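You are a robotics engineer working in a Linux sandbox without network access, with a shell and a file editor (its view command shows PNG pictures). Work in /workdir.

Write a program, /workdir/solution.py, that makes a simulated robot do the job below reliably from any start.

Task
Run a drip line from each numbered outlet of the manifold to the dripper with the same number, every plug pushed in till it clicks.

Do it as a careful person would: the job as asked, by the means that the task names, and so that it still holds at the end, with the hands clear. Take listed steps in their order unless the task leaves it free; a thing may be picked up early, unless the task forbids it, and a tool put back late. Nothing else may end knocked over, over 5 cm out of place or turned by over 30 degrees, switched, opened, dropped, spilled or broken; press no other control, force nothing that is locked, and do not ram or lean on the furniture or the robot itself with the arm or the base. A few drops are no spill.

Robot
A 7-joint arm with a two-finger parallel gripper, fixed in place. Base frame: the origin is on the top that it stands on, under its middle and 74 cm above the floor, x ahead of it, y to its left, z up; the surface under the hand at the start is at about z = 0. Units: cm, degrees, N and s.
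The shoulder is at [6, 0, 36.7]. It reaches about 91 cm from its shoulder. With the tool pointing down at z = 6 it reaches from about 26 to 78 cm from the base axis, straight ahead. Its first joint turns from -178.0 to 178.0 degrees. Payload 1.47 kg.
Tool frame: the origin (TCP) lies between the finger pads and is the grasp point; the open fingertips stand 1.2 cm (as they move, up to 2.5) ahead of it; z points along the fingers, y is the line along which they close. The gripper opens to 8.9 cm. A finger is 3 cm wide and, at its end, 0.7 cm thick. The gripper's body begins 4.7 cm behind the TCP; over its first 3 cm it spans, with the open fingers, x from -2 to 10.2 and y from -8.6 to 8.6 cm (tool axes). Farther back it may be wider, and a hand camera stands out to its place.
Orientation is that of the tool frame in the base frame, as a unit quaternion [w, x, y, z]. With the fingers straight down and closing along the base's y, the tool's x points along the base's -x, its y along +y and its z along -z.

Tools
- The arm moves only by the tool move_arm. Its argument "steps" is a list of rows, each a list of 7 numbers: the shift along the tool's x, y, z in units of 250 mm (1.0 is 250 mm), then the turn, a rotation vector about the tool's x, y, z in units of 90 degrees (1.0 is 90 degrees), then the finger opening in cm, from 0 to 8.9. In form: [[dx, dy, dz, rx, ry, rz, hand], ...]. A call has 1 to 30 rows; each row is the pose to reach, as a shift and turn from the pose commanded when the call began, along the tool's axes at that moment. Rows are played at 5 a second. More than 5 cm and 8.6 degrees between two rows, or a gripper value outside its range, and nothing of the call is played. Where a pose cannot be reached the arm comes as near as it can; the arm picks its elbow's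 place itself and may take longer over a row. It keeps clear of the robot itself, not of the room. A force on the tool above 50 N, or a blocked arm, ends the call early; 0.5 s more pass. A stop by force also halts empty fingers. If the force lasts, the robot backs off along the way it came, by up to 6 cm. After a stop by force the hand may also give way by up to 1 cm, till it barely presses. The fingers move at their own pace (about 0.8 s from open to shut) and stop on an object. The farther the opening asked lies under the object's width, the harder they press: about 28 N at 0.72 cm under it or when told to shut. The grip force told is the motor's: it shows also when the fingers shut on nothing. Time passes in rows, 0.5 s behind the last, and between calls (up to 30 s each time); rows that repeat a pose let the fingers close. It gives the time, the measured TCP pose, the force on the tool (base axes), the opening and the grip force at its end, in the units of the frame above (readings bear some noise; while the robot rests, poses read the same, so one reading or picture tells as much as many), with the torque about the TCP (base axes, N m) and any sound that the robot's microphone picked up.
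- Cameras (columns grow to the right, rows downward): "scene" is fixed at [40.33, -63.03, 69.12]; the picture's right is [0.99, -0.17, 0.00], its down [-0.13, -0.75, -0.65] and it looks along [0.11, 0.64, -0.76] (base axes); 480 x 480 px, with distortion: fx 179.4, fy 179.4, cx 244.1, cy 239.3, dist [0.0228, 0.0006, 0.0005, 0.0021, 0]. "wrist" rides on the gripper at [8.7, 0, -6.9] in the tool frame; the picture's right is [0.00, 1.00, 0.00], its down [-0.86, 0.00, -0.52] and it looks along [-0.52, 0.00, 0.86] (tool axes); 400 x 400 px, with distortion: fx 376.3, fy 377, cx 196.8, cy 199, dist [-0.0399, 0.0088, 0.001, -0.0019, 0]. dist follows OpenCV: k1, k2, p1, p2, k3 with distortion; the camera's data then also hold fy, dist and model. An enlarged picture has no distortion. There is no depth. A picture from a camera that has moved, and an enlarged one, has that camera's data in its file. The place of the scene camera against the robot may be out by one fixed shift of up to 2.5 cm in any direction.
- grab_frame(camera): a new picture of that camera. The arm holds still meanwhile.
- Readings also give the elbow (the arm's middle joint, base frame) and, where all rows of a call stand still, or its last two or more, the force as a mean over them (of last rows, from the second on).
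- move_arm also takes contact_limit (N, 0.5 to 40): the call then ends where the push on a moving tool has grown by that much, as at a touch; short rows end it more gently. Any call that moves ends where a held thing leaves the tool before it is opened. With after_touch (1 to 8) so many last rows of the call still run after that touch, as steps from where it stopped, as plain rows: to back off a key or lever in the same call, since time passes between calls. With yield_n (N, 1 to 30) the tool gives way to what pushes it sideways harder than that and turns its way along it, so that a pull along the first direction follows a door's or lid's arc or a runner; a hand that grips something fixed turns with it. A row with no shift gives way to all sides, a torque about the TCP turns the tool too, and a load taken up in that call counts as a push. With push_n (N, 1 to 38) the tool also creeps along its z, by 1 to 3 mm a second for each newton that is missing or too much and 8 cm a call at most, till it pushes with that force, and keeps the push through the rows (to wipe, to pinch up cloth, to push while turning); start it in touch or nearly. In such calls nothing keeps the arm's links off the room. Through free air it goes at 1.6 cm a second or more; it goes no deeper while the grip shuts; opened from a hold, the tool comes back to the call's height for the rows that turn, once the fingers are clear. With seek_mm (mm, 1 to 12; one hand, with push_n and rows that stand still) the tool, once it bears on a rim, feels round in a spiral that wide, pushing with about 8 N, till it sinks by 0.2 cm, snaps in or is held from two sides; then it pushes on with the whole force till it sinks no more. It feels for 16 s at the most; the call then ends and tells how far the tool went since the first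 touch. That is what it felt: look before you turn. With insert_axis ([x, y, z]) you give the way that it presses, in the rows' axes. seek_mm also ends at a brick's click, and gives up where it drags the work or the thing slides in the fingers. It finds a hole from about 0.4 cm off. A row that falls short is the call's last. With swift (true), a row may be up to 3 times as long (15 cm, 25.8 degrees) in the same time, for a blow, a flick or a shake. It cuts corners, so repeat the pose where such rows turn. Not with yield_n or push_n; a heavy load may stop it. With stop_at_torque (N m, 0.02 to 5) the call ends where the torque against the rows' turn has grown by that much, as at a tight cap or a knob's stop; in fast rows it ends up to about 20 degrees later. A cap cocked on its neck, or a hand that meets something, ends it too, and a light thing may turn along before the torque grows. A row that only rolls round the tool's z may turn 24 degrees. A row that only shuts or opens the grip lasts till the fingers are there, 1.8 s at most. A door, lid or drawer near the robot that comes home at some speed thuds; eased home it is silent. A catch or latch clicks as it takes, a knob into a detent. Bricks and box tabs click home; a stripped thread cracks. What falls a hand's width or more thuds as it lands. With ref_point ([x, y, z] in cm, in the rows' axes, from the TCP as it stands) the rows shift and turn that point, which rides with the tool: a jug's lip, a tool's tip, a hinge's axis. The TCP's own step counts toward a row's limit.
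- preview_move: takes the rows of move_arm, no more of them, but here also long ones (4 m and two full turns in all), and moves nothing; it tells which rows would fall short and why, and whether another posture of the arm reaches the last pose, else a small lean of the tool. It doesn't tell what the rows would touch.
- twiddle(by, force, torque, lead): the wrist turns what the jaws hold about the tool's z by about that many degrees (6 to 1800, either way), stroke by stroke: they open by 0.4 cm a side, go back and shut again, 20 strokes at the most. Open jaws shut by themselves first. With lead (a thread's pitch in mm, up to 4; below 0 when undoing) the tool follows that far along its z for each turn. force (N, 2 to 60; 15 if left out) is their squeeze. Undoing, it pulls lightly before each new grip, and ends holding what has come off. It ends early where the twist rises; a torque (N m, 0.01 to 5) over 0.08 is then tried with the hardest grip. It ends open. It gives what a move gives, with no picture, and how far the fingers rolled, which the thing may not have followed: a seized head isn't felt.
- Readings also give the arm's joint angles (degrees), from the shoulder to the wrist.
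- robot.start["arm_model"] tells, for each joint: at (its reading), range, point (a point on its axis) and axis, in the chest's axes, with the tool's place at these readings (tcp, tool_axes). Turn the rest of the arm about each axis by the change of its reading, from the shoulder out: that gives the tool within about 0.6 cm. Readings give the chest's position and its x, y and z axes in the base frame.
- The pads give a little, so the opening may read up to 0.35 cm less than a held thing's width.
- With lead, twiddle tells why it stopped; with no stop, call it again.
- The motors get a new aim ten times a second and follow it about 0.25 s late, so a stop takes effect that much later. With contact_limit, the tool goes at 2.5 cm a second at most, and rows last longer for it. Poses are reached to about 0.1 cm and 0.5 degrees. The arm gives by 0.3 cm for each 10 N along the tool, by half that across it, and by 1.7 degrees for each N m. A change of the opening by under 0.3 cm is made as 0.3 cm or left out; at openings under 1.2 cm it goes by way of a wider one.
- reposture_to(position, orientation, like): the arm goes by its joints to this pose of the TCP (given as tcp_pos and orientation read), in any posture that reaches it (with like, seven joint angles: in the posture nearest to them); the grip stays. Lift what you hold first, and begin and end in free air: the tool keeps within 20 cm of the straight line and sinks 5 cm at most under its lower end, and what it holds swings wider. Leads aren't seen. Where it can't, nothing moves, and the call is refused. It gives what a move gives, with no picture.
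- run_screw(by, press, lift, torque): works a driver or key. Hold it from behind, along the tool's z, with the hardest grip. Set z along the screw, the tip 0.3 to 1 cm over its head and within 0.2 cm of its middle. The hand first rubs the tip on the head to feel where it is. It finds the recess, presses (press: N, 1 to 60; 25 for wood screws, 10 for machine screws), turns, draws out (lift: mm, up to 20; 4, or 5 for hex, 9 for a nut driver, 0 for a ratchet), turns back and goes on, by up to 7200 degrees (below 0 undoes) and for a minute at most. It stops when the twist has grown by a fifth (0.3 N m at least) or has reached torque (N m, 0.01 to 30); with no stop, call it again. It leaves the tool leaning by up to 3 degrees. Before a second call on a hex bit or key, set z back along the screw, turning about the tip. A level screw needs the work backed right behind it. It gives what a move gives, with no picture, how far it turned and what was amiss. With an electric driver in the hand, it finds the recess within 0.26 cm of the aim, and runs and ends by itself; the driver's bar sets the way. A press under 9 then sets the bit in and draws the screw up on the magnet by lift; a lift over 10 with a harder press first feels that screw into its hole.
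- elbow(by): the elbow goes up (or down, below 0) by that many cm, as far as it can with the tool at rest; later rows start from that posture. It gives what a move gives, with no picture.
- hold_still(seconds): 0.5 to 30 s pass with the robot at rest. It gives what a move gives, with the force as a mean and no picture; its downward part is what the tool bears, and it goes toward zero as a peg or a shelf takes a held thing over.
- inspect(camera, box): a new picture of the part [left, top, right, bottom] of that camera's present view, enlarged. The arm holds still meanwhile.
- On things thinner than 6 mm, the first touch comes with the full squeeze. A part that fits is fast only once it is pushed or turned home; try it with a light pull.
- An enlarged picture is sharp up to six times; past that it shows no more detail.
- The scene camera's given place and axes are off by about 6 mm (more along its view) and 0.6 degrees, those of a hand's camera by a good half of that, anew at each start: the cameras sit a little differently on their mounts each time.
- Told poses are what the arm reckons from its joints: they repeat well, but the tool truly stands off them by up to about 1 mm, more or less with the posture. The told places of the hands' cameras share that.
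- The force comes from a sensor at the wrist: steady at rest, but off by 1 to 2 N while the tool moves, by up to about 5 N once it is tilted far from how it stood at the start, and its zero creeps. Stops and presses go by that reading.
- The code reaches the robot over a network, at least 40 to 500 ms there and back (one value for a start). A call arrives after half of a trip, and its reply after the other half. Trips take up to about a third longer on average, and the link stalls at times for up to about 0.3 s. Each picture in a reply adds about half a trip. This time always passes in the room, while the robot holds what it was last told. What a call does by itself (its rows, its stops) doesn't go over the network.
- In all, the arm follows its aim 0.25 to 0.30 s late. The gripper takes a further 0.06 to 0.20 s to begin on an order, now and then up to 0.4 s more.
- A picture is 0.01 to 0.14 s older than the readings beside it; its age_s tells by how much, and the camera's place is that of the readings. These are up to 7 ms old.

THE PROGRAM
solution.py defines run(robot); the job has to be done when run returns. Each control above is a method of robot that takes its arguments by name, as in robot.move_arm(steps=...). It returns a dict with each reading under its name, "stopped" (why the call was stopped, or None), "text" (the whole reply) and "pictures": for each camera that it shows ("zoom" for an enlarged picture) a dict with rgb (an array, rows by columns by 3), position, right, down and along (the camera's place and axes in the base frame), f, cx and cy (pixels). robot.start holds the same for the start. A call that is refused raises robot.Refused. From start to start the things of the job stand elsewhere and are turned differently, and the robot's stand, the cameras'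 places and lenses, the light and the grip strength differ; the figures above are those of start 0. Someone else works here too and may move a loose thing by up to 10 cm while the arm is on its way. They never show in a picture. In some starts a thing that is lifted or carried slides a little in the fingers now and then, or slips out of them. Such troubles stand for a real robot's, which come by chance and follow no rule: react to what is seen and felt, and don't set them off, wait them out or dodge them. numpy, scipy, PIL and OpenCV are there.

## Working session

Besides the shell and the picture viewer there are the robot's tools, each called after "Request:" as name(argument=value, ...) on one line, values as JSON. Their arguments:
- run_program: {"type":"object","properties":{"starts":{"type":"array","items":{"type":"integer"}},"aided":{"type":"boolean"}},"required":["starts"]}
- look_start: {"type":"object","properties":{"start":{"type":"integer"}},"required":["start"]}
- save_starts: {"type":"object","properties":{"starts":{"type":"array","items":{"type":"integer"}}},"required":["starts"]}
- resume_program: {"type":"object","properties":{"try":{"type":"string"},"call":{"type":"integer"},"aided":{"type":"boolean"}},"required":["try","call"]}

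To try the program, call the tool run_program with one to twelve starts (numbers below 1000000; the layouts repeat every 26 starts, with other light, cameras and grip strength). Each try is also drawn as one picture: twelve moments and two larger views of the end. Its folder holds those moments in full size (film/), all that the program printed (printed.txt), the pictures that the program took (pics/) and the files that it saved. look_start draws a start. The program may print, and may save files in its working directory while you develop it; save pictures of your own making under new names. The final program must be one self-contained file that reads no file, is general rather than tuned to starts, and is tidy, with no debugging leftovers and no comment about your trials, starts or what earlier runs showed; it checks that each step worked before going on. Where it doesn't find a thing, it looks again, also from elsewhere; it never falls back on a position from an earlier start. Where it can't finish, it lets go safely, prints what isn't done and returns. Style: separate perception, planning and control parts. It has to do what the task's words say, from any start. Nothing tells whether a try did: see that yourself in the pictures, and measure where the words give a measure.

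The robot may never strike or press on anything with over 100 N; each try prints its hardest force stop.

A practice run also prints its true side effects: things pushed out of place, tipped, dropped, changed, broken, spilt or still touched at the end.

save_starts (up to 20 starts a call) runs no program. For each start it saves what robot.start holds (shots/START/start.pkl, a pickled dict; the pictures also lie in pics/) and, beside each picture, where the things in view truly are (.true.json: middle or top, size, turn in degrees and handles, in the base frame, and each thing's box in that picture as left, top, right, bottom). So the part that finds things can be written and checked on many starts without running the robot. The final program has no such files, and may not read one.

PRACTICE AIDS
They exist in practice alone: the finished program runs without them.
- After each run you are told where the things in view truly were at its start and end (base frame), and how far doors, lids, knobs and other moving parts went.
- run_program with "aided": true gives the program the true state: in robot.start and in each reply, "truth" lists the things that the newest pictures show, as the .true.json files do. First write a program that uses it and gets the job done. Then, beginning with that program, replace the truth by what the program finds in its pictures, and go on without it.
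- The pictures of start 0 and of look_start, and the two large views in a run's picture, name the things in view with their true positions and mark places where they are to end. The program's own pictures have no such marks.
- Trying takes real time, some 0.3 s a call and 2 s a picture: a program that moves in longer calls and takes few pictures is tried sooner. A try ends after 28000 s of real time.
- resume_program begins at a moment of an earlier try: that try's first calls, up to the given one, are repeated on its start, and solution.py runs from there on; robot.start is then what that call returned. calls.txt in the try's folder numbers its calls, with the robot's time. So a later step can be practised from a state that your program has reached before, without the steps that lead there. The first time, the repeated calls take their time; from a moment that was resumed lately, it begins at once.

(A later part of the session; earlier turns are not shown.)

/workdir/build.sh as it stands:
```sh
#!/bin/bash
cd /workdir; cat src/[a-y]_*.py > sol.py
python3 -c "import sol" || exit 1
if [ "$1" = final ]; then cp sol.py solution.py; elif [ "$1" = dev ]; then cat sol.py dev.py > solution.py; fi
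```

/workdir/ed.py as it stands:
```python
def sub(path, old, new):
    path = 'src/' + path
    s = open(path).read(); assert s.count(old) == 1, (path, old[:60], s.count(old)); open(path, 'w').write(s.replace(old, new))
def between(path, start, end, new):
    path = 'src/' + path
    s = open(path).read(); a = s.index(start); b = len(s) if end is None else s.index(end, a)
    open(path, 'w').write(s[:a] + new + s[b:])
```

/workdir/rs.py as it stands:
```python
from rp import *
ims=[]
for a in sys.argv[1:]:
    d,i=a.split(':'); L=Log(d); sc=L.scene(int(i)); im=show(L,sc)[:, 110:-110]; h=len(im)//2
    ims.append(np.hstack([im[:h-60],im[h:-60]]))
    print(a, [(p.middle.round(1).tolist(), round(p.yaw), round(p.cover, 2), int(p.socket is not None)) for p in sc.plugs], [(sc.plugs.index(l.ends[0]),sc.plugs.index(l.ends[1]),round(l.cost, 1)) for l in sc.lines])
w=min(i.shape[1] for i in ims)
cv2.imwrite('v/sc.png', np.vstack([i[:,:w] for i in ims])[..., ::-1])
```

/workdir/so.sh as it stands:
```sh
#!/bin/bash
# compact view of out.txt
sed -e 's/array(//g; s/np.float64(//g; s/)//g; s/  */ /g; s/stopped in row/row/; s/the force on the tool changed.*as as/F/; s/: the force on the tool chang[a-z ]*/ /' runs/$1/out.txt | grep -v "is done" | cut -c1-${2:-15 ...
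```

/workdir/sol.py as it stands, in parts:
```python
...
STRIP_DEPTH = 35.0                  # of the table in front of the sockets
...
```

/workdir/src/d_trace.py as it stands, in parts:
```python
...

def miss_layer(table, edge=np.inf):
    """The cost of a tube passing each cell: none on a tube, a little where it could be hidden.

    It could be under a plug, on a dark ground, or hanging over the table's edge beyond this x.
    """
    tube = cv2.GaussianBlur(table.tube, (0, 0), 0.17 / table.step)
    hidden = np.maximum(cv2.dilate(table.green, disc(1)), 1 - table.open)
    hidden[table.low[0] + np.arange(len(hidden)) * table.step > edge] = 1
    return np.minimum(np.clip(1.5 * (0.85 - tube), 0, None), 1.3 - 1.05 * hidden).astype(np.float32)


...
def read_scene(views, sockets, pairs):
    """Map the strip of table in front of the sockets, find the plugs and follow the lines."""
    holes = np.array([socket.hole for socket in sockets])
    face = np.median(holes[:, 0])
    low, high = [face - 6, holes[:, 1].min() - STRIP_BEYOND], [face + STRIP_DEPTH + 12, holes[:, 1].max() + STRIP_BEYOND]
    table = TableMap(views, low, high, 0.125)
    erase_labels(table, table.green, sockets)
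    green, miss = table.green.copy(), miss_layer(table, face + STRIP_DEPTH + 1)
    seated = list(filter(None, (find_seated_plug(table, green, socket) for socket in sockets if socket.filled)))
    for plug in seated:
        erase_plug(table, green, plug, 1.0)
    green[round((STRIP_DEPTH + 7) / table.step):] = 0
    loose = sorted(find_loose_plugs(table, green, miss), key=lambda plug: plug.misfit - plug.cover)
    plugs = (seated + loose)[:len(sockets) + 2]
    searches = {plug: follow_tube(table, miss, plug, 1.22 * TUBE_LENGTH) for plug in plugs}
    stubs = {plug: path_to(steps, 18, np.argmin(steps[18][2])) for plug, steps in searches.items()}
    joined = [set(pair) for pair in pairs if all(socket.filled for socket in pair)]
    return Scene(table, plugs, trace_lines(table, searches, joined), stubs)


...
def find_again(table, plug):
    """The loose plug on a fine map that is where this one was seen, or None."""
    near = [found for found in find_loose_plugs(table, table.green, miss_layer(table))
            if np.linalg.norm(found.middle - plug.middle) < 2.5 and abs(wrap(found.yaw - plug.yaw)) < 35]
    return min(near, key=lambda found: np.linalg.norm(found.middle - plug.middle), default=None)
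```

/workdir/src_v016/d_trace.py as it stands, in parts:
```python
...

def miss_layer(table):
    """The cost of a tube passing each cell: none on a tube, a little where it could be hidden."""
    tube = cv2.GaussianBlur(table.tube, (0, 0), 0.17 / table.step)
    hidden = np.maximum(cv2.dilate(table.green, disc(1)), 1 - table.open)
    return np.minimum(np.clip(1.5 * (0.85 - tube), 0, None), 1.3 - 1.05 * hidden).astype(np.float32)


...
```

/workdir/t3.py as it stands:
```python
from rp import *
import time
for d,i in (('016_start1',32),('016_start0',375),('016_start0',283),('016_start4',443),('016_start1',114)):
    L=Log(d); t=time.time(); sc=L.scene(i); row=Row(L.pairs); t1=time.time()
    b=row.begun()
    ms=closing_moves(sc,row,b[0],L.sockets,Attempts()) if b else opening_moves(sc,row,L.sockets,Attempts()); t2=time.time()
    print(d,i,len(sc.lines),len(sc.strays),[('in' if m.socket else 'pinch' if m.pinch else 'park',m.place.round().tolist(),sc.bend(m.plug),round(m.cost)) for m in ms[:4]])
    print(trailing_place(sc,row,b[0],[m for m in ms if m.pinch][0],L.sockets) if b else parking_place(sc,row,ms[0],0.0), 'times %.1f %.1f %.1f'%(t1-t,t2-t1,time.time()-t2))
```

```bash
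cd /workdir && python3 rs.py 016_start1:32 016_start0:375 | cut -c1-700
```

```text
016_start1:32 [([39.8, -27.0], 28, 0.9, 0), ([52.0, 5.7], -27, 0.87, 0), ([37.4, -22.6], 28, 0.89, 0), ([49.7, 1.3], -27, 0.93, 0), ([35.4, -43.1], 27, 0.9, 0), ([32.2, -2.4], -7, 0.93, 0), ([33.3, -38.6], 26, 0.93, 0), ([32.8, 2.6], -7, 0.94, 0), ([42.2, -45.5], -12, 0.89, 0), ([43.2, -40.5], -12, 0.96, 0)] [(0, 2, 4.6), (4, 6, 3.4), (7, 5, 4.7), (8, 9, 3.1)]
016_start0:375 [([31.3, -25.3], 4, 0.91, 1), ([31.2, 6.5], -1, 0.93, 1), ([31.5, -47.8], 6, 0.91, 1), ([31.3, -20.4], 1, 0.91, 1), ([31.4, -15.1], 5, 0.9, 1), ([31.2, 15.2], 0, 0.93, 1), ([31.5, -37.0], 5, 0.93, 1), ([31.3, -10.3], -2, 0.92, 1), ([52.0, 8.2], 19, 0.91, 0), ([50.5, 14.2], 13, 0.93, 0)] [(1, 0, 7.3), (2, 3, 3.8), (5, 4, 12.5), (7, 6, 5.4)]
```

```bash
cd /workdir && python3 - <<'EOF'
from ed import *
between('d_trace.py', "def miss_layer", "    tube = cv2.GaussianBlur", '''def miss_layer(table):
    """The cost of a tube passing each cell: none on a tube, a little where it could be hidden."""
''')
sub('d_trace.py', "    hidden[table.low[0] + np.arange(len(hidden)) * table.step > edge] = 1\n", "")
sub('d_trace.py', "miss_layer(table, face + STRIP_DEPTH + 1)", "miss_layer(table)")
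EOF
./build.sh dev && python3 t3.py
```

```text
016_start1 32 5 0 [('park', [42.0, -45.0], 1, 14), ('park', [40.0, -27.0], 1, 14), ('park', [37.0, -23.0], -1, 15), ('park', [35.0, -43.0], 1, 17)]
[42.69 24.03] times 4.4 0.1 0.1
016_start0 375 4 2 [('park', [52.0, 8.0], 1, 15), ('park', [51.0, 14.0], -1, 16), ('pinch', [56.0, 9.0], 1, 20), ('pinch', [55.0, 15.0], -1, 20)]
[42.64 29.05] times 3.2 0.0 0.1
016_start0 283 4 2 [('park', [52.0, 8.0], 1, 15), ('park', [51.0, 14.0], -1, 15), ('park', [41.0, -15.0], 1, 17), ('pinch', [56.0, 9.0], 1, 20)]
[42.64 29.05] times 3.4 0.1 0.1
016_start4 443 5 0 [('in', [49.0, 24.0], -1, 0), ('park', [49.0, 24.0], -1, 35), ('park', [46.0, 22.0], 1, 35), ('pinch', [52.0, 21.0], -1, 40)]
[ 42.57 -10.8 ] times 3.2 0.0 0.1
016_start1 114 5 0 [('pinch', [38.0, -36.0], -1, 15)]
(array([ 39.28, -31.16]), np.float64(-25.005154909331786)) times 3.8 0.0 0.0
```

Request:
run_program(starts=[0,1,4,5,14,7], aided=true)

```text
start 0: the program ran to its end; ended at 1067 s after 454 calls; force stops 0; side effects: none; picture: runs/018_start0/film.png
truly, at the start (base frame, cm): drip line middle [50.3, -34.2, 0.8]; drip line plug middle [42.8, -43.4, 0.8], turned 130.0 degrees; drip line plug middle [39.3, -38.8, 0.8], turned 123.0 degrees; drip line middle [49.8, -31.3, 0.5]; drip line plug middle [37.6, -30.6, 0.7], turned 72.0 degrees; drip line plug middle [42.2, -21.1, 0.7], turned 49.0 degrees; drip line middle [49.2, -6.7, 0.3]; drip line plug middle [40.6, -14.6, 0.7], turned 120.0 degrees; drip line plug middle [38.1, -10.3, 0.7], turned 120.0 degrees; drip line middle [44.6, 6.5, 0.4]; drip line plug middle [36.7, -1.1, 0.7], turned 120.0 degrees; drip line middle [62.1, 13.9, 0.3]; drip line plug middle [51.4, 9.0,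 0.7], turned 103.0 degrees; drip line plug middle [50.3, 13.8, 0.7], turned 103.0 degrees
truly, at the end (base frame, cm): drip line middle [42.0, 7.7, 3.7]; drip line plug middle [32.7, 21.0, 4.5], turned -90.0 degrees; drip line plug middle [32.7, -5.7, 4.5], turned -88.0 degrees; drip line middle [41.5, -0.9, 3.3]; drip line plug middle [32.7, 13.0, 4.5], turned -90.0 degrees; drip line plug middle [32.8, -14.9, 4.5], turned -87.0 degrees; drip line middle [41.8, -30.8, 2.7]; drip line plug middle [32.8, -44.9, 4.5], turned 93.0 degrees; drip line plug middle [32.7, -19.6, 4.5], turned 89.0 degrees; drip line middle [41.8, -24.5, 2.8]; drip line plug middle [32.7, -35.0, 4.5], turned 91.0 degrees; drip line plug middle [32.7, -10.5, 4.5], turned 88.0 degrees; drip line middle [41.2, -9.6, 3.1]; drip line plug middle [32.7, -24.2, 4.5], turned 91.0 degrees; drip line plug middle [32.7, 5.0, 4.5], turned 89.0 degrees
done 5 setbacks 0 pinches 4 parks 5

start 1: the program ran to its end; ended at 1608 s after 577 calls; force stops 0; side effects: none; picture: runs/018_start1/film.png
truly, at the start (base frame, cm): drip line middle [53.7, -45.3, 0.3]; drip line plug middle [42.0, -45.3, 0.7], turned 78.0 degrees; drip line plug middle [43.1, -40.4, 0.7], turned 78.0 degrees; drip line middle [44.3, -35.3, 0.3]; drip line plug middle [35.3, -43.0, 0.7], turned 115.0 degrees; drip line plug middle [33.2, -38.4, 0.7], turned 115.0 degrees; drip line middle [48.6, -19.4, 0.3]; drip line plug middle [39.6, -27.0, 0.7], turned 118.0 degrees; drip line plug middle [37.3, -22.6, 0.7], turned 118.0 degrees; drip line middle [42.8, -0.9, 0.3]; drip line plug middle [32.1, -2.4, 0.7], turned 83.0 degrees; drip line plug middle [32.6, 2.6, 0.7], turned 84.0 degrees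; drip line middle [60.8, -1.7, 0.3]; drip line plug middle [49.5, 1.3, 0.7], turned 63.0 degrees; drip line plug middle [51.7, 5.7, 0.7], turned 63.0 degrees
truly, at the end (base frame, cm): drip line middle [42.0, 2.7, 2.9]; drip line plug middle [32.7, -10.7, 4.5], turned 92.0 degrees; drip line plug middle [32.7, 16.0, 4.5], turned 90.0 degrees; drip line middle [42.4, -27.5, 2.3]; drip line plug middle [32.7, -39.9, 4.5], turned 92.0 degrees; drip line plug middle [32.7, -15.5, 4.5], turned 88.0 degrees; drip line middle [42.2, -37.2, 2.2]; drip line plug middle [32.9, -49.9, 4.5], turned 93.0 degrees; drip line plug middle [32.8, -24.6, 4.4], turned 89.0 degrees; drip line middle [40.8, -13.6, 3.0]; drip line plug middle [32.7, -29.1, 4.5], turned 93.0 degrees; drip line plug middle [32.7, 0.0, 4.5], turned 89.0 degrees; drip line middle [41.0, -7.0, 3.1]; drip line plug middle [32.7, -20.0, 4.5], turned 91.0 degrees; drip line plug middle [32.7, 8.0, 4.5], turned 88.0 degrees
done 5 setbacks 2 pinches 5 parks 8

start 4: the program ran to its end; ended at 1447 s after 611 calls; force stops 0; side effects: none; picture: runs/018_start4/film.png
truly, at the start (base frame, cm): drip line middle [57.6, -5.2, 0.3]; drip line plug middle [46.0, -6.7, 0.7], turned 85.0 degrees; drip line plug middle [46.5, -1.7, 0.7], turned 85.0 degrees; drip line middle [55.5, 6.5, 0.3]; drip line plug middle [43.8, 7.2, 0.7], turned 74.0 degrees; drip line plug middle [45.2, 12.0, 0.7], turned 74.0 degrees; drip line middle [45.5, 26.1, 0.3]; drip line plug middle [33.9, 27.7, 0.7], turned 70.0 degrees; drip line plug middle [35.6, 32.4, 0.7], turned 70.0 degrees; drip line middle [47.4, 45.4, 0.3]; drip line plug middle [37.2, 40.4, 0.7], turned 111.0 degrees; drip line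 plug middle [35.4, 45.1, 0.7], turned 111.0 degrees; drip line middle [59.5, 52.3, 0.3]; drip line plug middle [48.0, 50.4, 0.7], turned 87.0 degrees; drip line plug middle [48.2, 55.4, 0.7], turned 87.0 degrees
truly, at the end (base frame, cm): drip line middle [41.1, 30.4, 2.7]; drip line plug middle [32.7, 15.9, 4.5], turned 93.0 degrees; drip line plug middle [32.7, 44.9, 4.5], turned 88.0 degrees; drip line middle [41.5, 38.6, 2.5]; drip line plug middle [32.7, 25.1, 4.5], turned 92.0 degrees; drip line plug middle [32.7, 52.9, 4.5], turned 87.0 degrees; drip line middle [41.8, 47.6, 2.3]; drip line plug middle [32.7, 34.3, 4.5], turned 92.0 degrees; drip line plug middle [32.7, 60.9, 4.5], turned 87.0 degrees; drip line middle [42.4, 17.2, 3.0]; drip line plug middle [32.7, 5.1, 4.5], turned 92.0 degrees; drip line plug middle [32.7, 29.6, 4.5], turned 89.0 degrees; drip line middle [42.3, 7.8, 3.1]; drip line plug middle [32.7, -5.0, 4.5], turned 90.0 degrees; drip line plug middle [32.7, 20.4, 4.5], turned 89.0 degrees
done 5 setbacks 6 pinches 5 parks 4

start 5: the program ran to its end; ended at 1130 s after 474 calls; force stops 0; side effects: none; picture: runs/018_start5/film.png
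truly, at the start (base frame, cm): drip line middle [43.8, -2.2, 0.3]; drip line plug middle [33.1, 2.6, 0.7], turned 53.0 degrees; drip line plug middle [36.1, 6.6, 0.7], turned 53.0 degrees; drip line middle [49.4, 30.2, 0.3]; drip line plug middle [39.8, 23.5, 0.7], turned 112.0 degrees; drip line plug middle [37.9, 28.1, 0.7], turned 112.0 degrees; drip line middle [47.7, 40.4, 0.3]; drip line plug middle [38.1, 34.0, 0.7], turned 109.0 degrees; drip line plug middle [35.9, 38.7, 0.7], turned 110.0 degrees; drip line middle [54.2, 46.0, 0.6]; drip line plug middle [42.7, 44.9, 0.8], turned 85.0 degrees; drip line plug middle [42.9, 48.1, 0.7], turned 91.0 degrees; drip line middle [54.7, 58.2, 0.3]; drip line plug middle [43.0, 57.2, 0.7], turned 82.0 degrees; drip line plug middle [43.7, 62.2, 0.7], turned 82.0 degrees
truly, at the end (base frame, cm): drip line middle [41.5, 40.4, 3.1]; drip line plug middle [32.8, 25.9, 4.5], turned 92.0 degrees; drip line plug middle [32.8, 54.9, 4.5], turned 87.0 degrees; drip line middle [41.3, 50.1, 3.0]; drip line plug middle [32.7, 35.1, 4.5], turned 93.0 degrees; drip line plug middle [32.7, 62.9, 4.5], turned 88.0 degrees; drip line middle [42.3, 17.7, 3.3]; drip line plug middle [32.7, 30.4, 4.5], turned -92.0 degrees; drip line plug middle [32.7, 5.1, 4.5], turned -88.0 degrees; drip line middle [42.5, 27.4, 3.0]; drip line plug middle [32.7, 15.0, 4.5], turned 91.0 degrees; drip line plug middle [32.7, 39.5, 4.5], turned 88.0 degrees; drip line middle [41.6, 56.3, 2.7]; drip line plug middle [32.7, 44.2, 4.5], turned 90.0 degrees; drip line plug middle [32.8, 70.9, 4.5], turned 87.0 degrees
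done 5 setbacks 1 pinches 2 parks 6

start 14: the program ran to its end; ended at 1058 s after 434 calls; force stops 0; side effects: none; picture: runs/018_start14/film.png
truly, at the start (base frame, cm): drip line middle [51.2, -38.8, 0.9]; drip line plug middle [50.7, -52.1, 0.7], turned 163.0 degrees; drip line plug middle [39.0, -43.8, 0.8], turned 129.0 degrees; drip line middle [53.7, -36.6, 0.3]; drip line plug middle [41.8, -37.2, 0.7], turned 78.0 degrees; drip line plug middle [43.5, -30.1, 0.7], turned 70.0 degrees; drip line middle [55.2, -20.7, 0.3]; drip line plug middle [43.9, -23.7, 0.7], turned 92.0 degrees; drip line plug middle [43.6, -18.7, 0.7], turned 92.0 degrees; drip line middle [46.6, -14.3, 0.3]; drip line plug middle [34.5, -14.8, 0.7], turned 68.0 degrees; drip line plug middle [36.4, -10.2, 0.7], turned 68.0 degrees; drip line middle [54.5, 2.4, 0.3]; drip line plug middle [42.8, 3.3, 0.7], turned 73.0 degrees; drip line plug middle [44.2, 8.1, 0.7], turned 73.0 degrees
truly, at the end (base frame, cm): drip line middle [42.0, 2.7, 2.9]; drip line plug middle [32.8, -10.7, 4.5], turned 92.0 degrees; drip line plug middle [32.7, 16.0, 4.5], turned 89.0 degrees; drip line middle [40.9, -7.0, 3.3]; drip line plug middle [32.8, -19.9, 4.5], turned 92.0 degrees; drip line plug middle [32.7, 7.9, 4.5], turned 87.0 degrees; drip line middle [42.1, -37.5, 2.3]; drip line plug middle [32.7, -50.0, 4.5], turned 91.0 degrees; drip line plug middle [32.8, -24.6, 4.4], turned 89.0 degrees; drip line middle [42.3, -27.1, 2.4]; drip line plug middle [32.8, -39.9, 4.5], turned 92.0 degrees; drip line plug middle [32.7, -15.4, 4.5], turned 89.0 degrees; drip line middle [41.2, -13.8, 3.0]; drip line plug middle [32.8, -29.1, 4.5], turned 93.0 degrees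; drip line plug middle [32.7, 0.0, 4.4], turned 89.0 degrees
done 5 setbacks 1 pinches 1 parks 3

start 7: the program ran to its end; ended at 1039 s after 459 calls; force stops 0; side effects: none; picture: runs/018_start7/film.png
truly, at the start (base frame, cm): drip line middle [51.7, -60.7, 0.3]; drip line plug middle [40.0, -60.8, 0.7], turned 78.0 degrees; drip line plug middle [41.0, -55.9, 0.7], turned 78.0 degrees; drip line middle [55.6, -39.8, 0.3]; drip line plug middle [44.9, -35.0, 0.7], turned 54.0 degrees; drip line plug middle [47.9, -31.0, 0.7], turned 54.0 degrees; drip line middle [47.9, -19.3, 0.3]; drip line plug middle [38.6, -26.3, 0.7], turned 115.0 degrees; drip line plug middle [36.8, -22.6, 0.7], turned 119.0 degrees; drip line middle [49.7, -14.6, 0.6]; drip line plug middle [37.9, -13.6, 0.8], turned 73.0 degrees; drip line plug middle [39.8, -8.1, 0.7], turned 70.0 degrees; drip line middle [63.0, -6.6, 0.3]; drip line plug middle [51.9, -2.9, 0.7], turned 59.0 degrees; drip line plug middle [54.5, 1.4, 0.7], turned 59.0 degrees
truly, at the end (base frame, cm): drip line middle [41.9, -2.5, 3.1]; drip line plug middle [32.7, -15.8, 4.5], turned 91.0 degrees; drip line plug middle [32.7, 11.0, 4.5], turned 90.0 degrees; drip line middle [41.7, -11.1, 3.0]; drip line plug middle [32.7, -24.9, 4.5], turned 92.0 degrees; drip line plug middle [32.7, 2.9, 4.5], turned 87.0 degrees; drip line middle [42.2, -42.4, 2.4]; drip line plug middle [32.8, -29.7, 4.5], turned 88.0 degrees; drip line middle [42.4, -32.7, 2.4]; drip line plug middle [32.7, -44.9, 4.5], turned 92.0 degrees; drip line plug middle [32.7, -20.5, 4.5], turned 88.0 degrees; drip line middle [41.4, -19.7, 3.1]; drip line plug middle [32.7, -5.1, 4.5], turned 87.0 degrees
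done 5 setbacks 1 pinches 3 parks 2
```

```bash
cd /workdir; for s in 1 4; do echo "== $s"; ./so.sh 018_start$s 170 | grep -v "find_hole\|tip_miss\|find_again\|measure_hold\|heard snap\|seat_depth\|mount_\|locate_" | sed -e "s/np.float64//g; s/'//g"; done
```

```text
== 1
 [32] read_scene (t=43, 10, [4.0, 6.6, 4.7, 3.7, 3.2], []
 [32] opening_moves [park [ 38. -23.] 28 15, park [ 42. -45.] -12 15, park [ 40. -27.] 28 15]
 [38] take ([ 38.42, -22.07, 2.7 ], 2.3, 0.0, short, 0.0, 1.19
 [38] parking_place [40.69 30.04]
 [52] read_scene (t=127, 10, [6.5, 5.0, 3.7, 2.9, 3.0], []
 [52] opening_moves [park [ 42. -45.] -12 19, park [ 35. -43.] 26 23, pinch [ 47. -46.] -12 24]
 [57] take ([ 43.2 , -45.55, 2.7 ], 2.3, 0.0, short, 0.0, 1.19
 [57] parking_place [ 40.69 -16.96]
 [69] read_scene (t=198, 10, [3.4, 6.0, 4.9, 3.7, 2.6], []
 [69] opening_moves [park [ 40. -17.] -28 25, park [50. -7.] -59 25, park [ 35. -43.] 26 28]
 [74] take ([ 40.91, -17.27, 2.7 ], 2.3, 0.0, short, 0.0, 1.24
 [74] parking_place [ 40.69 -16.96]
 [88] read_scene (t=265, 10, [3.2, 6.3, 4.4, 3.5, 2.6], []
 [88] opening_moves [park [49. -8.] -52 30, park [ 35. -43.] 27 32, pinch [ 39. -41.] 27 34]
 [93] take ([50.01, -9.03, 2.7 ], 2.3, 0.0, short, 0.0, 1.4
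 [93] parking_place [ 40.69 -10.96]
 [105] read_scene (t=326, 10, [4.6, 6.8, 4.7, 3.6, 2.7], []
 [105] opening_moves [park [ 50. -27.] 61 34, park [ 40. -12.] 9 35, in [ 50. -27.] 61 36]
 [110] take ([ 50.96, -25.54, 2.7 ], 2.3, 0.0, short, 0.0, 1.19
 [110] parking_place [ 40.69 -16.96]
 [122] read_scene (t=390, 10, [3.1, 6.3, 4.7, 3.4, 2.8], []
 [122] opening_moves [in [44. 18.] 39 37, in [ 35. -43.] 27 39, park [ 35. -43.] 27 42]
 [127] take ([44.84, 18.5 , 2.7 ], 2.3, 0.0, short, 0.0, 1.19
 [151] read_scene (t=485, 10, [5.0, 3.4, 6.4, 4.7, 4.7], [21.1]
 [151] closing_moves ([in [ 47. -29.] -76 12, pinch [ 48. -34.] -76 14], [14.9, 21.3]
 [155] STOP row 14: the force on the tool chan [46.98, -29.38, 3.07] [-0.1, -0.2, 0.6]
 [156] take ([ 46.89, -29.4 , 2.7 ], 2.3, 1.38, short, 0.37, 1.27
 [183] read_scene (t=550, 10, [5.4, 3.2, 6.9, 4.8, 2.9], [7.8, 7.8]
 [183] opening_moves [park [ 40. -17.] -27 15, park [50. -7.] -59 15, park [ 35. -43.] 26 17]
 [188] take ([ 40.88, -17.12, 2.7 ], 2.3, 0.0, short, 0.0, 1.19
 [188] parking_place [40.69 24.02]
 [202] read_scene (t=632, 10, [5.9, 6.5, 4.5, 3.5, 3.0], [7.5, 7.5]
 [202] opening_moves [in [ 35. -43.] 27 1, park [ 35. -43.] 27 21, pinch [ 39. -41.] 27 24]
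 [207] take ([ 36.62, -42.41, 2.7 ], 2.3, 0.0, short, 0.0, 1.19
 [232] read_scene (t=717, 10, [8.6, 5.5, 6.7, 4.5, 2.8], [13.4, 13.4, 15.8]
 [232] closing_moves ([in [ 41. -25.] -53 0, pinch [ 44. -28.] -53 14], [ 9.3, 15.3]
 [237] take ([ 41.55, -25.38, 2.7 ], 2.3, 0.41, short, 0.0, 1.27
 [259] read_scene (t=774, 10, [5.2, 8.0, 6.7, 4.4, 3.2], [13.8, 13.8, 13.8, 13.8]
 [259] opening_moves [park [50. 1.] -27 15, park [52. 6.] -27 19, pinch [37. -3.] -7 20]
 [264] take ([50.95, 0.54, 2.7 ], 1.9, 0.01, short, 0.0, 1.19
 [264] parking_place [42.69 10.02]
 [276] read_scene (t=836, 10, [4.9, 7.7, 2.6, 4.4, 3.2], [14.1, 14.1, 14.1, 14.1]
 [276] opening_moves [pinch [37. -3.] -7 25, pinch [37. 2.] -7 25, in [41. 10.] -10 38]
 [277] REFUSED reposture_to it found no way there; nothing moved
 [279] tube_grasp ([36.66, -3.12, 2.59], 0.0
 [282] take ([36.66, -3.12, 2.59], 1.6, 0.0, short, 0.0, 0.51
 [282] parking_place [46.24 31.02]
 [296] read_scene (t=916, 10, [4.8, 7.8, 2.6, 2.9, 5.0], [14.6, 14.6, 14.6, 14.6]
 [296] opening_moves [in [42. 31.] 19 1, in [41. 10.] -10 2, in [40. 25.] -7 7]
 [301] take ([42.97, 31.02, 2.7 ], 2.3, 0.0, short, 0.0, 1.24
 [326] read_scene (t=1009, 10, [5.3, 6.8, 6.7, 2.7, 3.2], [9.3, 9.3, 9.3, 11.4, 11.4]
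 [326] closing_moves ([in [ 43. -14.] -58 0, pinch [ 46. -17.] -58 14], [11.2, 15.7]
 [331] take ([ 43.4 , -14.39, 2.7 ], 2.3, 0.0, short, 0.0, 1.24
 [355] read_scene (t=1074, 10, [3.9, 9.2, 6.7, 2.6, 2.8], [11.2, 11.2, 11.2, 11.2, 14.3, 14.3]
 [355] opening_moves [in [41. 10.] -10 1, park [41. 10.] -10 16, pinch [46. 9.] -10 20]
 [360] take ([42.41, 10.12, 2.7 ], 2.3, 0.0, short, 0.0, 1.19
 [384] read_scene (t=1154, 10, [4.5, 10.2, 8.4, 6.3, 2.7], [14.6, 14.6, 10.9, 10.9, 6.8, 6.8, 6.8]
 [384] closing_moves ([pinch [46. -9.] -56 15], [10.8, 15.8]
 [384] trailing_place ([45.9 , -4.56], -64.9145932375616
 [386] tube_grasp ([46.07, -9.39, 2.59], 0.0
 [389] take ([46.07, -9.39, 2.59], 1.6, 0.0, short, 0.0, 0.51
 [400] read_scene (t=1198, 9, [4.5, 9.2, 6.4, 3.0], [14.3, 14.3, 13.1, 13.1, 0.0, 2.6, 2.6]
 [406] read_scene (t=1208, 10, [7.7, 12.7, 7.1, 9.0, 2.9], [16.9, 16.9, 8.3, 8.3, 3.8, 3.8, 3.8]
 [406] closing_moves ([in [41. -2.] -53 0, pinch [ 47. -10.] -53 25], [ 8.9, 17.8]
Setback: no line could be taken.
 [414] read_scene (t=1225, 9, [4.5, 8.4, 5.4, 2.9], [10.9, 10.9, 10.9, 10.9, 0.0, 2.8, 2.8]
 [420] read_scene (t=1236, 10, [8.5, 6.7, 9.1, 2.8], [8.6, 8.6, 0.0, 0.0, 4.9, 4.9, 4.9]
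 [420] closing_moves ([pinch [ 47. -10.] -53 25, in [41. -2.] -53 26], [ 8.9, 17.8]
 [420] trailing_place ([47.81, -8.63], -64.9145932375616
 [422] tube_grasp ([46.74, -9.85, 2.59], 0.0
 [425] take ([46.74, -9.85, 2.59], 1.6, 0.0, short, 0.0, 0.51
 [436] read_scene (t=1277, 10, [5.1, 9.1, 8.0, 5.6, 2.8], [14.9, 14.9, 12.3, 12.3, 6.6, 6.6, 6.6]
 [436] closing_moves ([pinch [ 48. -11.] -54 34], [ 9.5, 17.8]
 [436] trailing_place ([48.44, -9.99], -64.9145932375616
 [438] tube_grasp ([ 48.15, -11.09, 2.59], 0.0
 [441] take ([ 48.15, -11.09, 2.59], 1.6, 0.0, short, 0.0, 0.51
 [452] read_scene (t=1318, 9, [3.7, 9.5, 5.9, 2.9], [14.9, 14.9, 8.4, 8.4, 0.0, 2.5, 2.5]
 [458] read_scene (t=1328, 10, [8.8, 12.7, 6.4, 8.9, 2.8], [13.4, 13.4, 7.0, 7.0, 4.5, 4.5, 4.5]
 [458] closing_moves ([in [41. -2.] -54 26, pinch [ 50. -12.] -54 43], [ 9.3, 17.6]
Setback: no line could be taken.
 [466] read_scene (t=1343, 9, [4.4, 9.7, 6.1, 3.0], [14.9, 14.9, 11.7, 11.7, 0.0, 2.5, 2.5]
 [472] read_scene (t=1353, 10, [8.4, 12.9, 6.6, 8.8, 2.5], [15.4, 15.4, 6.7, 6.7, 5.0, 5.0, 5.0]
 [472] closing_moves ([pinch [ 49. -12.] -54 43], [ 9.3, 17.6]
 [472] trailing_place ([ 49.08, -11.35], -64.9145932375616
 [474] tube_grasp ([ 49.29, -12.09, 2.59], 0.0
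 [477] take ([ 49.29, -12.09, 2.59], 1.6, 0.0, short, 0.0, 0.49
 [488] read_scene (t=1392, 10, [5.0, 10.5, 9.4, 5.9, 2.7], [11.9, 11.9, 9.4, 9.4, 6.4, 6.4, 6.4]
 [488] closing_moves ([in [37. -7.] -31 0], [ 4.9, 12.6]
 [493] take ([37.53, -7.97, 2.7 ], 2.3, 0.0, short, 0.0, 1.32
 [519] read_scene (t=1459, 10, [4.1, 9.2, 9.5, 6.7, 2.9], [13.7, 13.7, 8.6, 8.6, 9.2, 9.2, 9.7, 9.7]
 [519] opening_moves [in [40. 25.] -7 6, pinch [44. 24.] -7 41, pinch [48. 34.] -45 41]
 [524] take ([40.73, 24.4 , 2.7 ], 2.3, 0.0, short, 0.0, 1.19
 [549] read_scene (t=1542, 10, [4.1, 8.9, 11.0, 11.3, 7.2], [12.8, 12.8, 13.6, 5.1, 5.1, 5.5, 5.5, 10.6, 10.6]
 [549] closing_moves ([in [42. 5.] -55 0, pinch [45. 1.] -55 14], [10.6, 15.8]
 [554] take ([42.84, 4.09, 2.7 ], 2.3, 0.0, short, 0.0, 1.32
 [577] read_scene (t=1607, 10, [4.5, 9.5, 9.9, 10.3, 6.3], [14.2, 14.2, 6.9, 6.9, 6.8, 6.8, 8.1, 8.1, 13.8, 13.8]
cpu 133 calls 578
== 4
 [47] read_scene (t=56, 10, [2.8, 4.5, 5.5, 2.8, 5.8], []
 [47] opening_moves [park [35. 45.] 21 14, park [36. 33.] -20 14, park [48. 56.] -3 15]
 [52] take ([36.49, 45.56, 2.7 ], 2.3, 0.0, short, 0.0, 1.2
 [52] parking_place [ 40.58 -13.82]
 [66] read_scene (t=140, 10, [2.7, 4.2, 5.7, 3.0, 4.6], []
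 [66] opening_moves [park [36. 33.] -20 19, park [48. 56.] -2 19, park [48. 51.] -3 22]
 [71] take ([36.68, 32.12, 2.7 ], 2.3, 0.0, short, 0.0, 1.2
 [71] parking_place [40.58 26.18]
 [83] read_scene (t=198, 10, [3.3, 2.9, 3.2, 5.1], []
 [83] opening_moves [park [48. 56.] -2 24, park [48. 51.] -3 27, pinch [53. 55.] -2 29]
 [89] take ([49.29, 55.46, 2.7 ], 2.3, 0.0, short, 0.0, 1.2
 [89] parking_place [ 42.58 -19.82]
 [103] read_scene (t=288, 9, [3.4, 2.7, 5.1, 3.2], []
 [103] opening_moves [in [40. 26.] 10 -1, in [45. 12.] -17 0, in [47. -2.] -5 1]
 [108] take ([40.7 , 26.14, 2.7 ], 2.3, 0.0, short, 0.0, 1.2
 [135] read_scene (t=367, 10, [2.9, 2.8, 3.0, 5.1, 3.2], [26.5]
 [135] closing_moves ([in [43. 45.] 58 0, pinch [46. 49.] 58 14], [ 11.3, -15.7]
 [141] take ([43.31, 46.08, 2.7 ], 2.3, 0.0, short, 0.0, 1.29
 [166] read_scene (t=425, 10, [2.9, 3.0, 5.0, 3.2, 3.3], [24.4, 24.4]
 [166] opening_moves [in [45. 12.] -16 -0, in [47. -2.] -4 3, in [ 42. -20.] 5 5]
 [172] take ([46.32, 11.85, 2.7 ], 2.3, 0.0, short, 0.0, 1.2
 [200] read_scene (t=507, 10, [3.3, 5.7, 5.4, 2.8, 3.5], [13.0, 13.0, 13.0]
 [200] closing_moves ([in [43. 37.] 58 3, pinch [49. 46.] 58 17], [ 11.2, -15.7]
 [204] STOP row 14: the force on the tool chan [43.32, 38.05, 3.11] [-1.0, -0.1, 2.0]
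 [205] take ([43.29, 38.05, 2.7 ], 2.3, 0.99, short, 0.41, 1.23
 [229] read_scene (t=561, 10, [5.6, 3.7, 5.5, 2.9, 3.3], [19.0, 19.0, 23.0, 23.0]
 [229] opening_moves [in [47. -2.] -5 3, in [ 42. -20.] 5 5, in [ 40. -14.] 5 5]
 [234] take ([47.65, -1.71, 2.7 ], 2.3, 0.0, short, 0.0, 1.2
 [262] read_scene (t=645, 9, [5.2, 8.5, 3.6, 3.1], [14.1, 13.2, 13.2, 21.8, 21.8]
 [262] closing_moves ([in [43. 29.] 58 5, pinch [48. 37.] 58 17], [ 11.3, -15.8]
 [266] STOP row 14: the force on the tool chan [43.29, 30.02, 3.15] [-0.7, -0.6, 2.8]
 [267] take ([43.39, 30.07, 2.7 ], 2.3, 1.38, short, 0.45, 1.23
Setback: the plug doesnt sit well in the fingers.
 [269] resting_place [42.58 16. ]
 [280] read_scene (t=695, 9, [5.4, 6.1, 5.0, 2.7], [6.2, 14.9, 14.9, 6.2, 6.2]
 [280] closing_moves ([pinch [48. 39.] -16 20], [ 1.8, -5.1]
 [280] trailing_place ([49.6, 38.7], 60.031355685180394
 [282] tube_grasp ([48.89, 39.35, 2.59], 0.0
 [287] take ([48.89, 39.35, 2.59], 1.6, 0.0, short, 0.0, 0.51
 [298] read_scene (t=733, 9, [5.3, 6.2, 4.0, 2.9], [13.5, 16.6, 16.6, 13.5, 13.5]
 [298] closing_moves ([pinch [40. 35.] 5 22], [ 3.6, -10.9]
 [298] trailing_place ([44.35, 29.61], 60.031355685180394
 [300] tube_grasp None
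Setback: no line could be taken.
 [306] read_scene (t=745, 10, [4.8, 6.6, 4.4, 2.9, 3.4], [13.8, 16.7, 16.7, 13.8, 13.8]
 [306] closing_moves ([pinch [42. 35.] 5 23], [ 3.6, -10.9]
 [306] trailing_place ([45.47, 31.55], 60.031355685180394
 [308] tube_grasp ([42.45, 35.76, 2.59], 0.0
 [311] take ([42.45, 35.76, 2.59], 1.6, 0.0, short, 0.0, 0.48
 [312] STOP row 8 [44.64, 32.39, 9.39] [-2.0, 3.5, -1.8]
Setback: the carry ended early (row 8: Fked; the commanded pose now lies on the rows line, as far along as the tool got.
 [312] resting_place [47.08 32.39]
 [313] STOP row 2 [44.84, 32.98, 9.02] [-2.5, 0.5, -1.6]
 [314] STOP row 12: the force on the tool chan [44.66, 32.98, 4.06] [-3.7, -0.8, 0.6]
 [316] STOP row 3 [44.28, 33.05, 9.74] [-4.1, 2.1, -2.5]
 [325] read_scene (t=788, 10, [4.2, 7.3, 3.1, 3.2, 3.7], [13.4, 13.4, 13.4, 20.5, 20.5]
 [325] closing_moves ([pinch [42. 33.] 25 36], [ 6. , -14.1]
 [325] trailing_place ([45.47, 29.02], 65.0313556851804
 [327] tube_grasp ([41.54, 32.95, 2.59], 0.0
 [331] take ([41.54, 32.95, 2.59], 1.6, 0.0, short, 0.0, 0.48
 [342] read_scene (t=829, 10, [4.2, 4.1, 3.3, 3.3, 3.0], [14.1, 14.1, 14.1, 19.7, 19.7]
 [342] closing_moves ([in [39. 27.] 53 5, pinch [42. 31.] 53 38], [ 7.7, -18.2]
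 [347] take ([40.81, 27.49, 2.7 ], 2.3, 1.05, short, 0.0, 1.32
 [348] STOP row 2 [40.41, 27.38, 5.68] [-1.3, -0.3, -3.0]
Setback: the carry ended early (row 2: Fked; the commanded pose now lies on the rows line, as far along as the tool got.
 [348] resting_place [42.58 24.38]
 [349] STOP row 2 [40.45, 27.75, 5.33] [-2.3, -1.0, -3.0]
 [359] read_scene (t=867, 9, [4.4, 4.0, 4.0, 3.2], [14.3, 14.3, 14.3, 18.9, 18.9]
 [359] closing_moves ([in [40. 27.] 58 37, pinch [42. 31.] 58 38], [ 8. , -18.6]
 [364] take ([40.73, 27.15, 2.7 ], 2.3, 1.4, short, 0.0, 1.41
 [365] STOP row 1 [40.24, 26.98, 4.87] [-1.2, 0.4, -3.2]
Setback: the carry ended early (row 1: Fked; the commanded pose now lies on the rows line, as far along as the tool got.
 [365] resting_place [42.58 23.98]
 [366] STOP row 2 [40.25, 27.46, 4.59] [-2.1, -0.6, -2.8]
 [376] read_scene (t=901, 9, [3.9, 3.1, 3.7, 3.0], [15.2, 15.2, 15.2, 18.7, 18.7]
 [376] closing_moves ([pinch [42. 31.] 57 39], [ 7.8, -18.6]
 [376] trailing_place ([44.73, 30.26], 60.031355685180394
 [378] tube_grasp ([42.91, 31.47, 2.59], 0.0
 [381] take ([42.91, 31.47, 2.59], 1.6, 0.0, short, 0.0, 0.48
 [382] STOP row 3 [43.25, 30.66, 9.19] [-1.7, -0.2, -2.8]
Setback: the carry ended early (row 3: Fked; the commanded pose now lies on the rows line, as far along as the tool got.
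 [382] resting_place [45.58 29.16]
 [383] STOP row 2 [43.29, 31.25, 8.67] [-2.8, -1.4, -3.0]
 [393] read_scene (t=939, 9, [5.3, 4.7, 4.8, 3.3], [14.5, 14.5, 14.5, 20.2, 20.2]
 [393] closing_moves ([], []
 [406] heard pop [0.6, 0.2, -0.4]
 [409] parking_place [40.58 8.1 ]
 [422] read_scene (t=1023, 9, [5.4, 3.1, 2.6, 3.1], [19.1, 19.1, 22.9, 22.9]
 [422] opening_moves [in [40. 8.] 5 1, in [ 40. -14.] 5 4, park [40. 8.] 5 36]
 [423] REFUSED reposture_to it found no way there; nothing moved
 [428] take ([40.74, 8.21, 2.7 ], 2.3, 0.0, short, 0.0, 1.2
 [458] read_scene (t=1109, 9, [4.4, 5.0, 2.9, 3.2], [14.8, 14.8, 14.8, 19.6, 19.6]
 [458] closing_moves ([in [46. 28.] 51 0, pinch [48. 31.] 51 14], [ 14. , -17.2]
 [463] take ([46.28, 28.55, 2.7 ], 2.3, 0.0, short, 0.0, 1.32
 [488] read_scene (t=1166, 10, [7.8, 6.0, 3.3, 3.4, 3.5], [14.3, 14.3, 17.0, 17.0, 18.4, 18.4]
 [488] opening_moves [in [ 40. -14.] 5 5, in [ 42. -20.] 5 5, park [ 40. -14.] 5 40]
 [493] take ([ 40.68, -13.57, 2.7 ], 2.3, 0.0, short, 0.0, 1.2
 [495] REFUSED reposture_to it found no way there; nothing moved
 [522] read_scene (t=1252, 10, [9.0, 8.6, 5.6, 3.6, 3.8], [12.3, 12.3, 8.0, 8.0, 8.0, 16.2, 16.2]
 [522] closing_moves ([in [41. 14.] 56 0, pinch [44. 18.] 56 14], [ 9. , -15.6]
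 [527] take ([41.21, 14.92, 2.7 ], 2.3, 0.0, short, 0.0, 1.29
 [549] read_scene (t=1304, 10, [8.2, 5.9, 5.7, 2.9, 4.3], [13.9, 13.9, 11.7, 11.7, 11.7, 11.7, 17.3, 17.3]
 [549] opening_moves [in [ 40. -22.] 48 4, park [ 40. -22.] 48 39, park [ 45. -27.] 56 40]
 [554] take ([ 40.9 , -21.04, 2.7 ], 2.3, 0.0, short, 0.0, 1.2
 [581] read_scene (t=1387, 10, [8.9, 7.9, 8.9, 6.2, 3.1], [9.3, 9.3, 9.3, 11.2, 11.2, 11.2, 11.2, 16.7, 16.7]
 [581] closing_moves ([in [43. 5.] 58 1, pinch [50. 14.] 58 18], [ 11.4, -15.9]
 [586] take ([43.52, 5.32, 2.7 ], 2.3, 0.0, short, 0.0, 1.32
 [611] read_scene (t=1446, 10, [4.7, 7.6, 6.6, 5.8, 3.7], [12.7, 12.7, 12.7, 12.7, 11.7, 11.7, 11.7, 11.7, 21.7, 21.7]
cpu 110 calls 612
```

```bash
cd /workdir && for s in 0 5 14 7; do echo "== $s"; ./so.sh 018_start$s 150 | grep -v "find_hole\|tip_miss\|find_again\|measure_hold\|heard snap\|seat_depth\|mount_\|locate_\|read_scene\|tube_grasp\|short., 0.0,\|opening_moves ..in" | sed -e "s/np.float64//g; s/'//g"; done; python3 rs.py 018_start1:69 018_start4:262 018_start1:384 > /dev/null
```

```text
== 0
 [30] opening_moves [park [ 38. -31.] -17 14, park [ 42. -21.] -41 15, park [ 40. -39.] 33 17]
 [36] parking_place [40.62 29.03]
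 [38] REFUSED reposture_to it found no way there; nothing moved
 [42] STOP row 14: the force on the tool chan [40.74, 29.02, 3.47] [0.7, -0.1, 0.7]
 [82] closing_moves ([in [ 43. -29.] -56 0, pinch [ 46. -33.] -56 14], [11.1, 15.7]
 [112] REFUSED reposture_to it found no way there; nothing moved
 [144] closing_moves ([in [ 43. -20.] -61 0, pinch [ 45. -23.] -61 14], [11.4, 15.5]
 [169] heard thud [0.2, -0.4, -0.4]
 [170] REFUSED reposture_to it found no way there; nothing moved
 [172] holds_plug (white, -10.448458291500694, False
 [178] closing_moves ([in [ 36. -23.] -25 0, pinch [ 48. -26.] -25 18], [ 4.7, 11.9]
 [239] closing_moves ([in [42. -8.] -55 0, pinch [ 45. -12.] -55 14], [10.7, 16. ]
 [267] opening_moves [pinch [48. 29.] 12 45, pinch [57. 23.] 129 46, pinch [60. 25.] 111 46]
 [272] parking_place [49.92 35.93]
 [275] STOP row 9 [49.96, 36.1, 7.02] [0.5, -0.2, 1.0]
 [284] opening_moves [pinch [58. 39.] 37 46, park [54. 38.] 37 47, pinch [55. 34.] -59 50]
 [289] parking_place [46.17 17.93]
 [301] opening_moves [pinch [40. 19.] -6 52, pinch [41. 21.] -5 53, pinch [44. 35.] -132 60]
 [306] parking_place [49.67 20.93]
 [348] closing_moves ([in [45. 2.] -76 0, pinch [46. -2.] -76 14], [12.9, 17.5]
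 [378] opening_moves [pinch [44. 32.] -133 50, pinch [44. 35.] -132 50]
 [383] parking_place [61.67 19.93]
 [426] closing_moves ([in [50. 5.] -90 0, pinch [50. 0.] -90 14], [18.7, 10.6]
cpu 81 calls 455
== 5
 [32] opening_moves [park [43. 48.] 1 14, park [43. 45.] -5 14, park [36. 39.] 20 14]
 [37] parking_place [42.56 16.9 ]
 [49] opening_moves [park [36. 39.] 20 19, park [38. 34.] 19 19, park [43. 57.] -8 21]
 [54] parking_place [ 42.56 -10.1 ]
Setback: no line could be taken.
 [76] opening_moves [park [43. 57.] -8 27, pinch [48. 61.] -8 29, pinch [48. 56.] -8 29]
 [81] parking_place [46.56 29.9 ]
 [124] closing_moves ([in [41. 56.] 51 0, pinch [45. 59.] 51 14], [ 9.9, -15.3]
 [187] closing_moves ([in [43. 47.] 55 3, pinch [49. 55.] 55 17], [ 11.1, -16. ]
 [192] take ([43.23, 47.91, 2.7 ], 2.3, 1.17, short, 0.27, 1.2
 [214] heard thud [-0.9, 0.2, -0.3]
 [216] holds_plug (blue, 34.96565094516868, False
 [222] closing_moves ([in [36. 53.] 19 1, pinch [40. 54.] 19 14], [ 4.1, -10.4]
 [280] closing_moves ([in [43. 39.] 55 0, pinch [45. 43.] 55 14], [ 11. , -16.1]
 [336] closing_moves ([in [43. 24.] 56 0, pinch [45. 27.] 56 14], [ 11. , -16.1]
 [363] opening_moves [pinch [ 46. -10.] 5 41, park [ 41. -11.] 5 44, in [ 41. -11.] 5 99]
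 [369] parking_place [46.11 -9.1 ]
 [381] opening_moves [pinch [45. -8.] -10 45, pinch [ 44. -11.] -21 45]
 [386] parking_place [48.11 -9.1 ]
 [398] opening_moves [park [ 44. -12.] 1 49, pinch [48. -9.] 10 50, pinch [ 49. -13.] 1 50]
 [404] parking_place [40.56 -9.1 ]
 [446] closing_moves ([in [42. 14.] 56 0, pinch [47. 21.] 56 16], [ 10.6, -16.2]
cpu 83 calls 475
== 14
 [32] opening_moves [park [ 51. -52.] 73 14, park [ 44. -30.] -20 14, park [ 44. -24.] 2 15]
 [38] parking_place [42.58 24.16]
 [53] opening_moves [park [ 42. -37.] -11 19, park [ 44. -30.] -20 19, park [ 44. -24.] 2 20]
 [58] parking_place [38.58 12.16]
 [105] closing_moves ([in [ 42. -34.] -57 0, pinch [ 45. -38.] -57 14], [10.8, 15.5]
 [133] opening_moves [park [ 36. -10.] -22 15, pinch [ 39. -16.] -22 20, pinch [ 41. -12.] -22 20]
 [138] parking_place [38.58 -0.89]
 [140] REFUSED reposture_to it found no way there; nothing moved
 [182] closing_moves ([in [ 40. -24.] -58 0, pinch [ 44. -29.] -58 15], [ 8. , 15.9]
 [187] take ([ 40.06, -24.81, 2.7 ], 2.3, 0.86, short, 0.23, 1.25
 [248] closing_moves ([in [ 42. -13.] -56 0, pinch [ 45. -18.] -56 14], [10.7, 15.6]
 [307] closing_moves ([in [42. -4.] -56 6, pinch [ 48. -11.] -56 17], [10.8, 15.7]
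 [311] STOP row 14: the force on the tool chan [42.83, -5.05, 3.12] [-1.2, 1.2, 3.0]
 [312] take ([42.9 , -5.18, 2.7 ], 2.3, 1.63, short, 0.42, 1.25
Setback: the plug doesnt sit well in the fingers.
 [314] resting_place [42.58 8.04]
 [325] closing_moves ([pinch [ 39. -13.] 8 14], [2.2, 6.6]
 [325] trailing_place ([44.36, -4.3 ], -59.89472238419248
 [334] heard thud [0.2, 0.3, -0.3]
 [341] closing_moves ([in [34. -9.] -1 0, pinch [38. -9.] -1 22], [ 2.2, 11.1]
 [342] REFUSED reposture_to it found no way there; nothing moved
 [404] closing_moves ([in [42. 5.] -55 0, pinch [45. 2.] -55 14], [10.5, 15.9]
cpu 72 calls 435
== 7
 [30] opening_moves [park [ 41. -56.] -11 14, park [ 45. -35.] -37 14, park [ 48. -31.] -36 14]
 [35] parking_place [40.71 25. ]
 [47] opening_moves [park [ 45. -35.] -36 19, park [ 48. -31.] -36 19, park [ 39. -26.] 25 19]
 [52] parking_place [42.71 7. ]
 [97] closing_moves ([in [ 42. -40.] -56 0, pinch [ 45. -43.] -56 14], [10.7, 15.5]
 [154] closing_moves ([in [ 43. -29.] -57 0, pinch [ 45. -33.] -57 14], [10.9, 15.6]
 [211] closing_moves ([in [ 43. -19.] -56 0, pinch [ 45. -23.] -56 14], [10.8, 15.5]
 [271] closing_moves ([in [42. -9.] -56 9, pinch [ 48. -17.] -56 17], [10.7, 15.8]
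 [275] STOP row 14: the force on the tool chan [42.98, -10.11, 3.04] [-1.6, 1.0, 3.5]
 [276] take ([ 42.99, -10.19, 2.7 ], 2.3, 1.55, short, 0.34, 1.28
 [304] REFUSED reposture_to it found no way there; nothing moved
 [306] holds_plug (blue, 3.0005662957507093, True
 [365] closing_moves ([in [42. -0.] -54 12, pinch [49. -9.] -54 17], [10.2, 15.4]
 [369] STOP row 14: the force on the tool chan [42.47, -1.16, 2.88] [-1.2, 0.2, 2.7]
 [370] take ([42.43, -1.25, 2.7 ], 2.3, 1.8, short, 0.18, 1.47
 [371] STOP row 1 [42.61, -1.12, 4.47] [1.4, -0.8, -0.3]
Setback: the carry ended early (row 1: Fked; the commanded pose now lies on the rows line, as far along as the tool got.
 [371] resting_place [45.71 1.88]
 [372] STOP row 2 [42.71, -2.05, 4.34] [0.8, 4.0, 1.1]
 [373] STOP row 3 [42.45, -1.86, 3.33] [-2.5, 1.7, 1.5]
 [382] closing_moves ([pinch [ 49. -10.] -55 18, in [42. -1.] -55 37], [10.5, 15. ]
 [382] trailing_place ([47.81, -6.14], -59.801193761755115
 [399] closing_moves ([pinch [ 51. -10.] -51 28], [ 8.4, 16.6]
 [399] trailing_place ([49.7 , -9.38], -59.801193761755115
 [415] closing_moves ([pinch [ 52. -12.] -40 37], [ 6.2, 14.6]
 [415] trailing_place ([ 50.83, -11.32], -59.801193761755115
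 [431] closing_moves ([in [43. 3.] -65 0, pinch [45. -1.] -65 38], [11.1, 18.8]
cpu 78 calls 460
```

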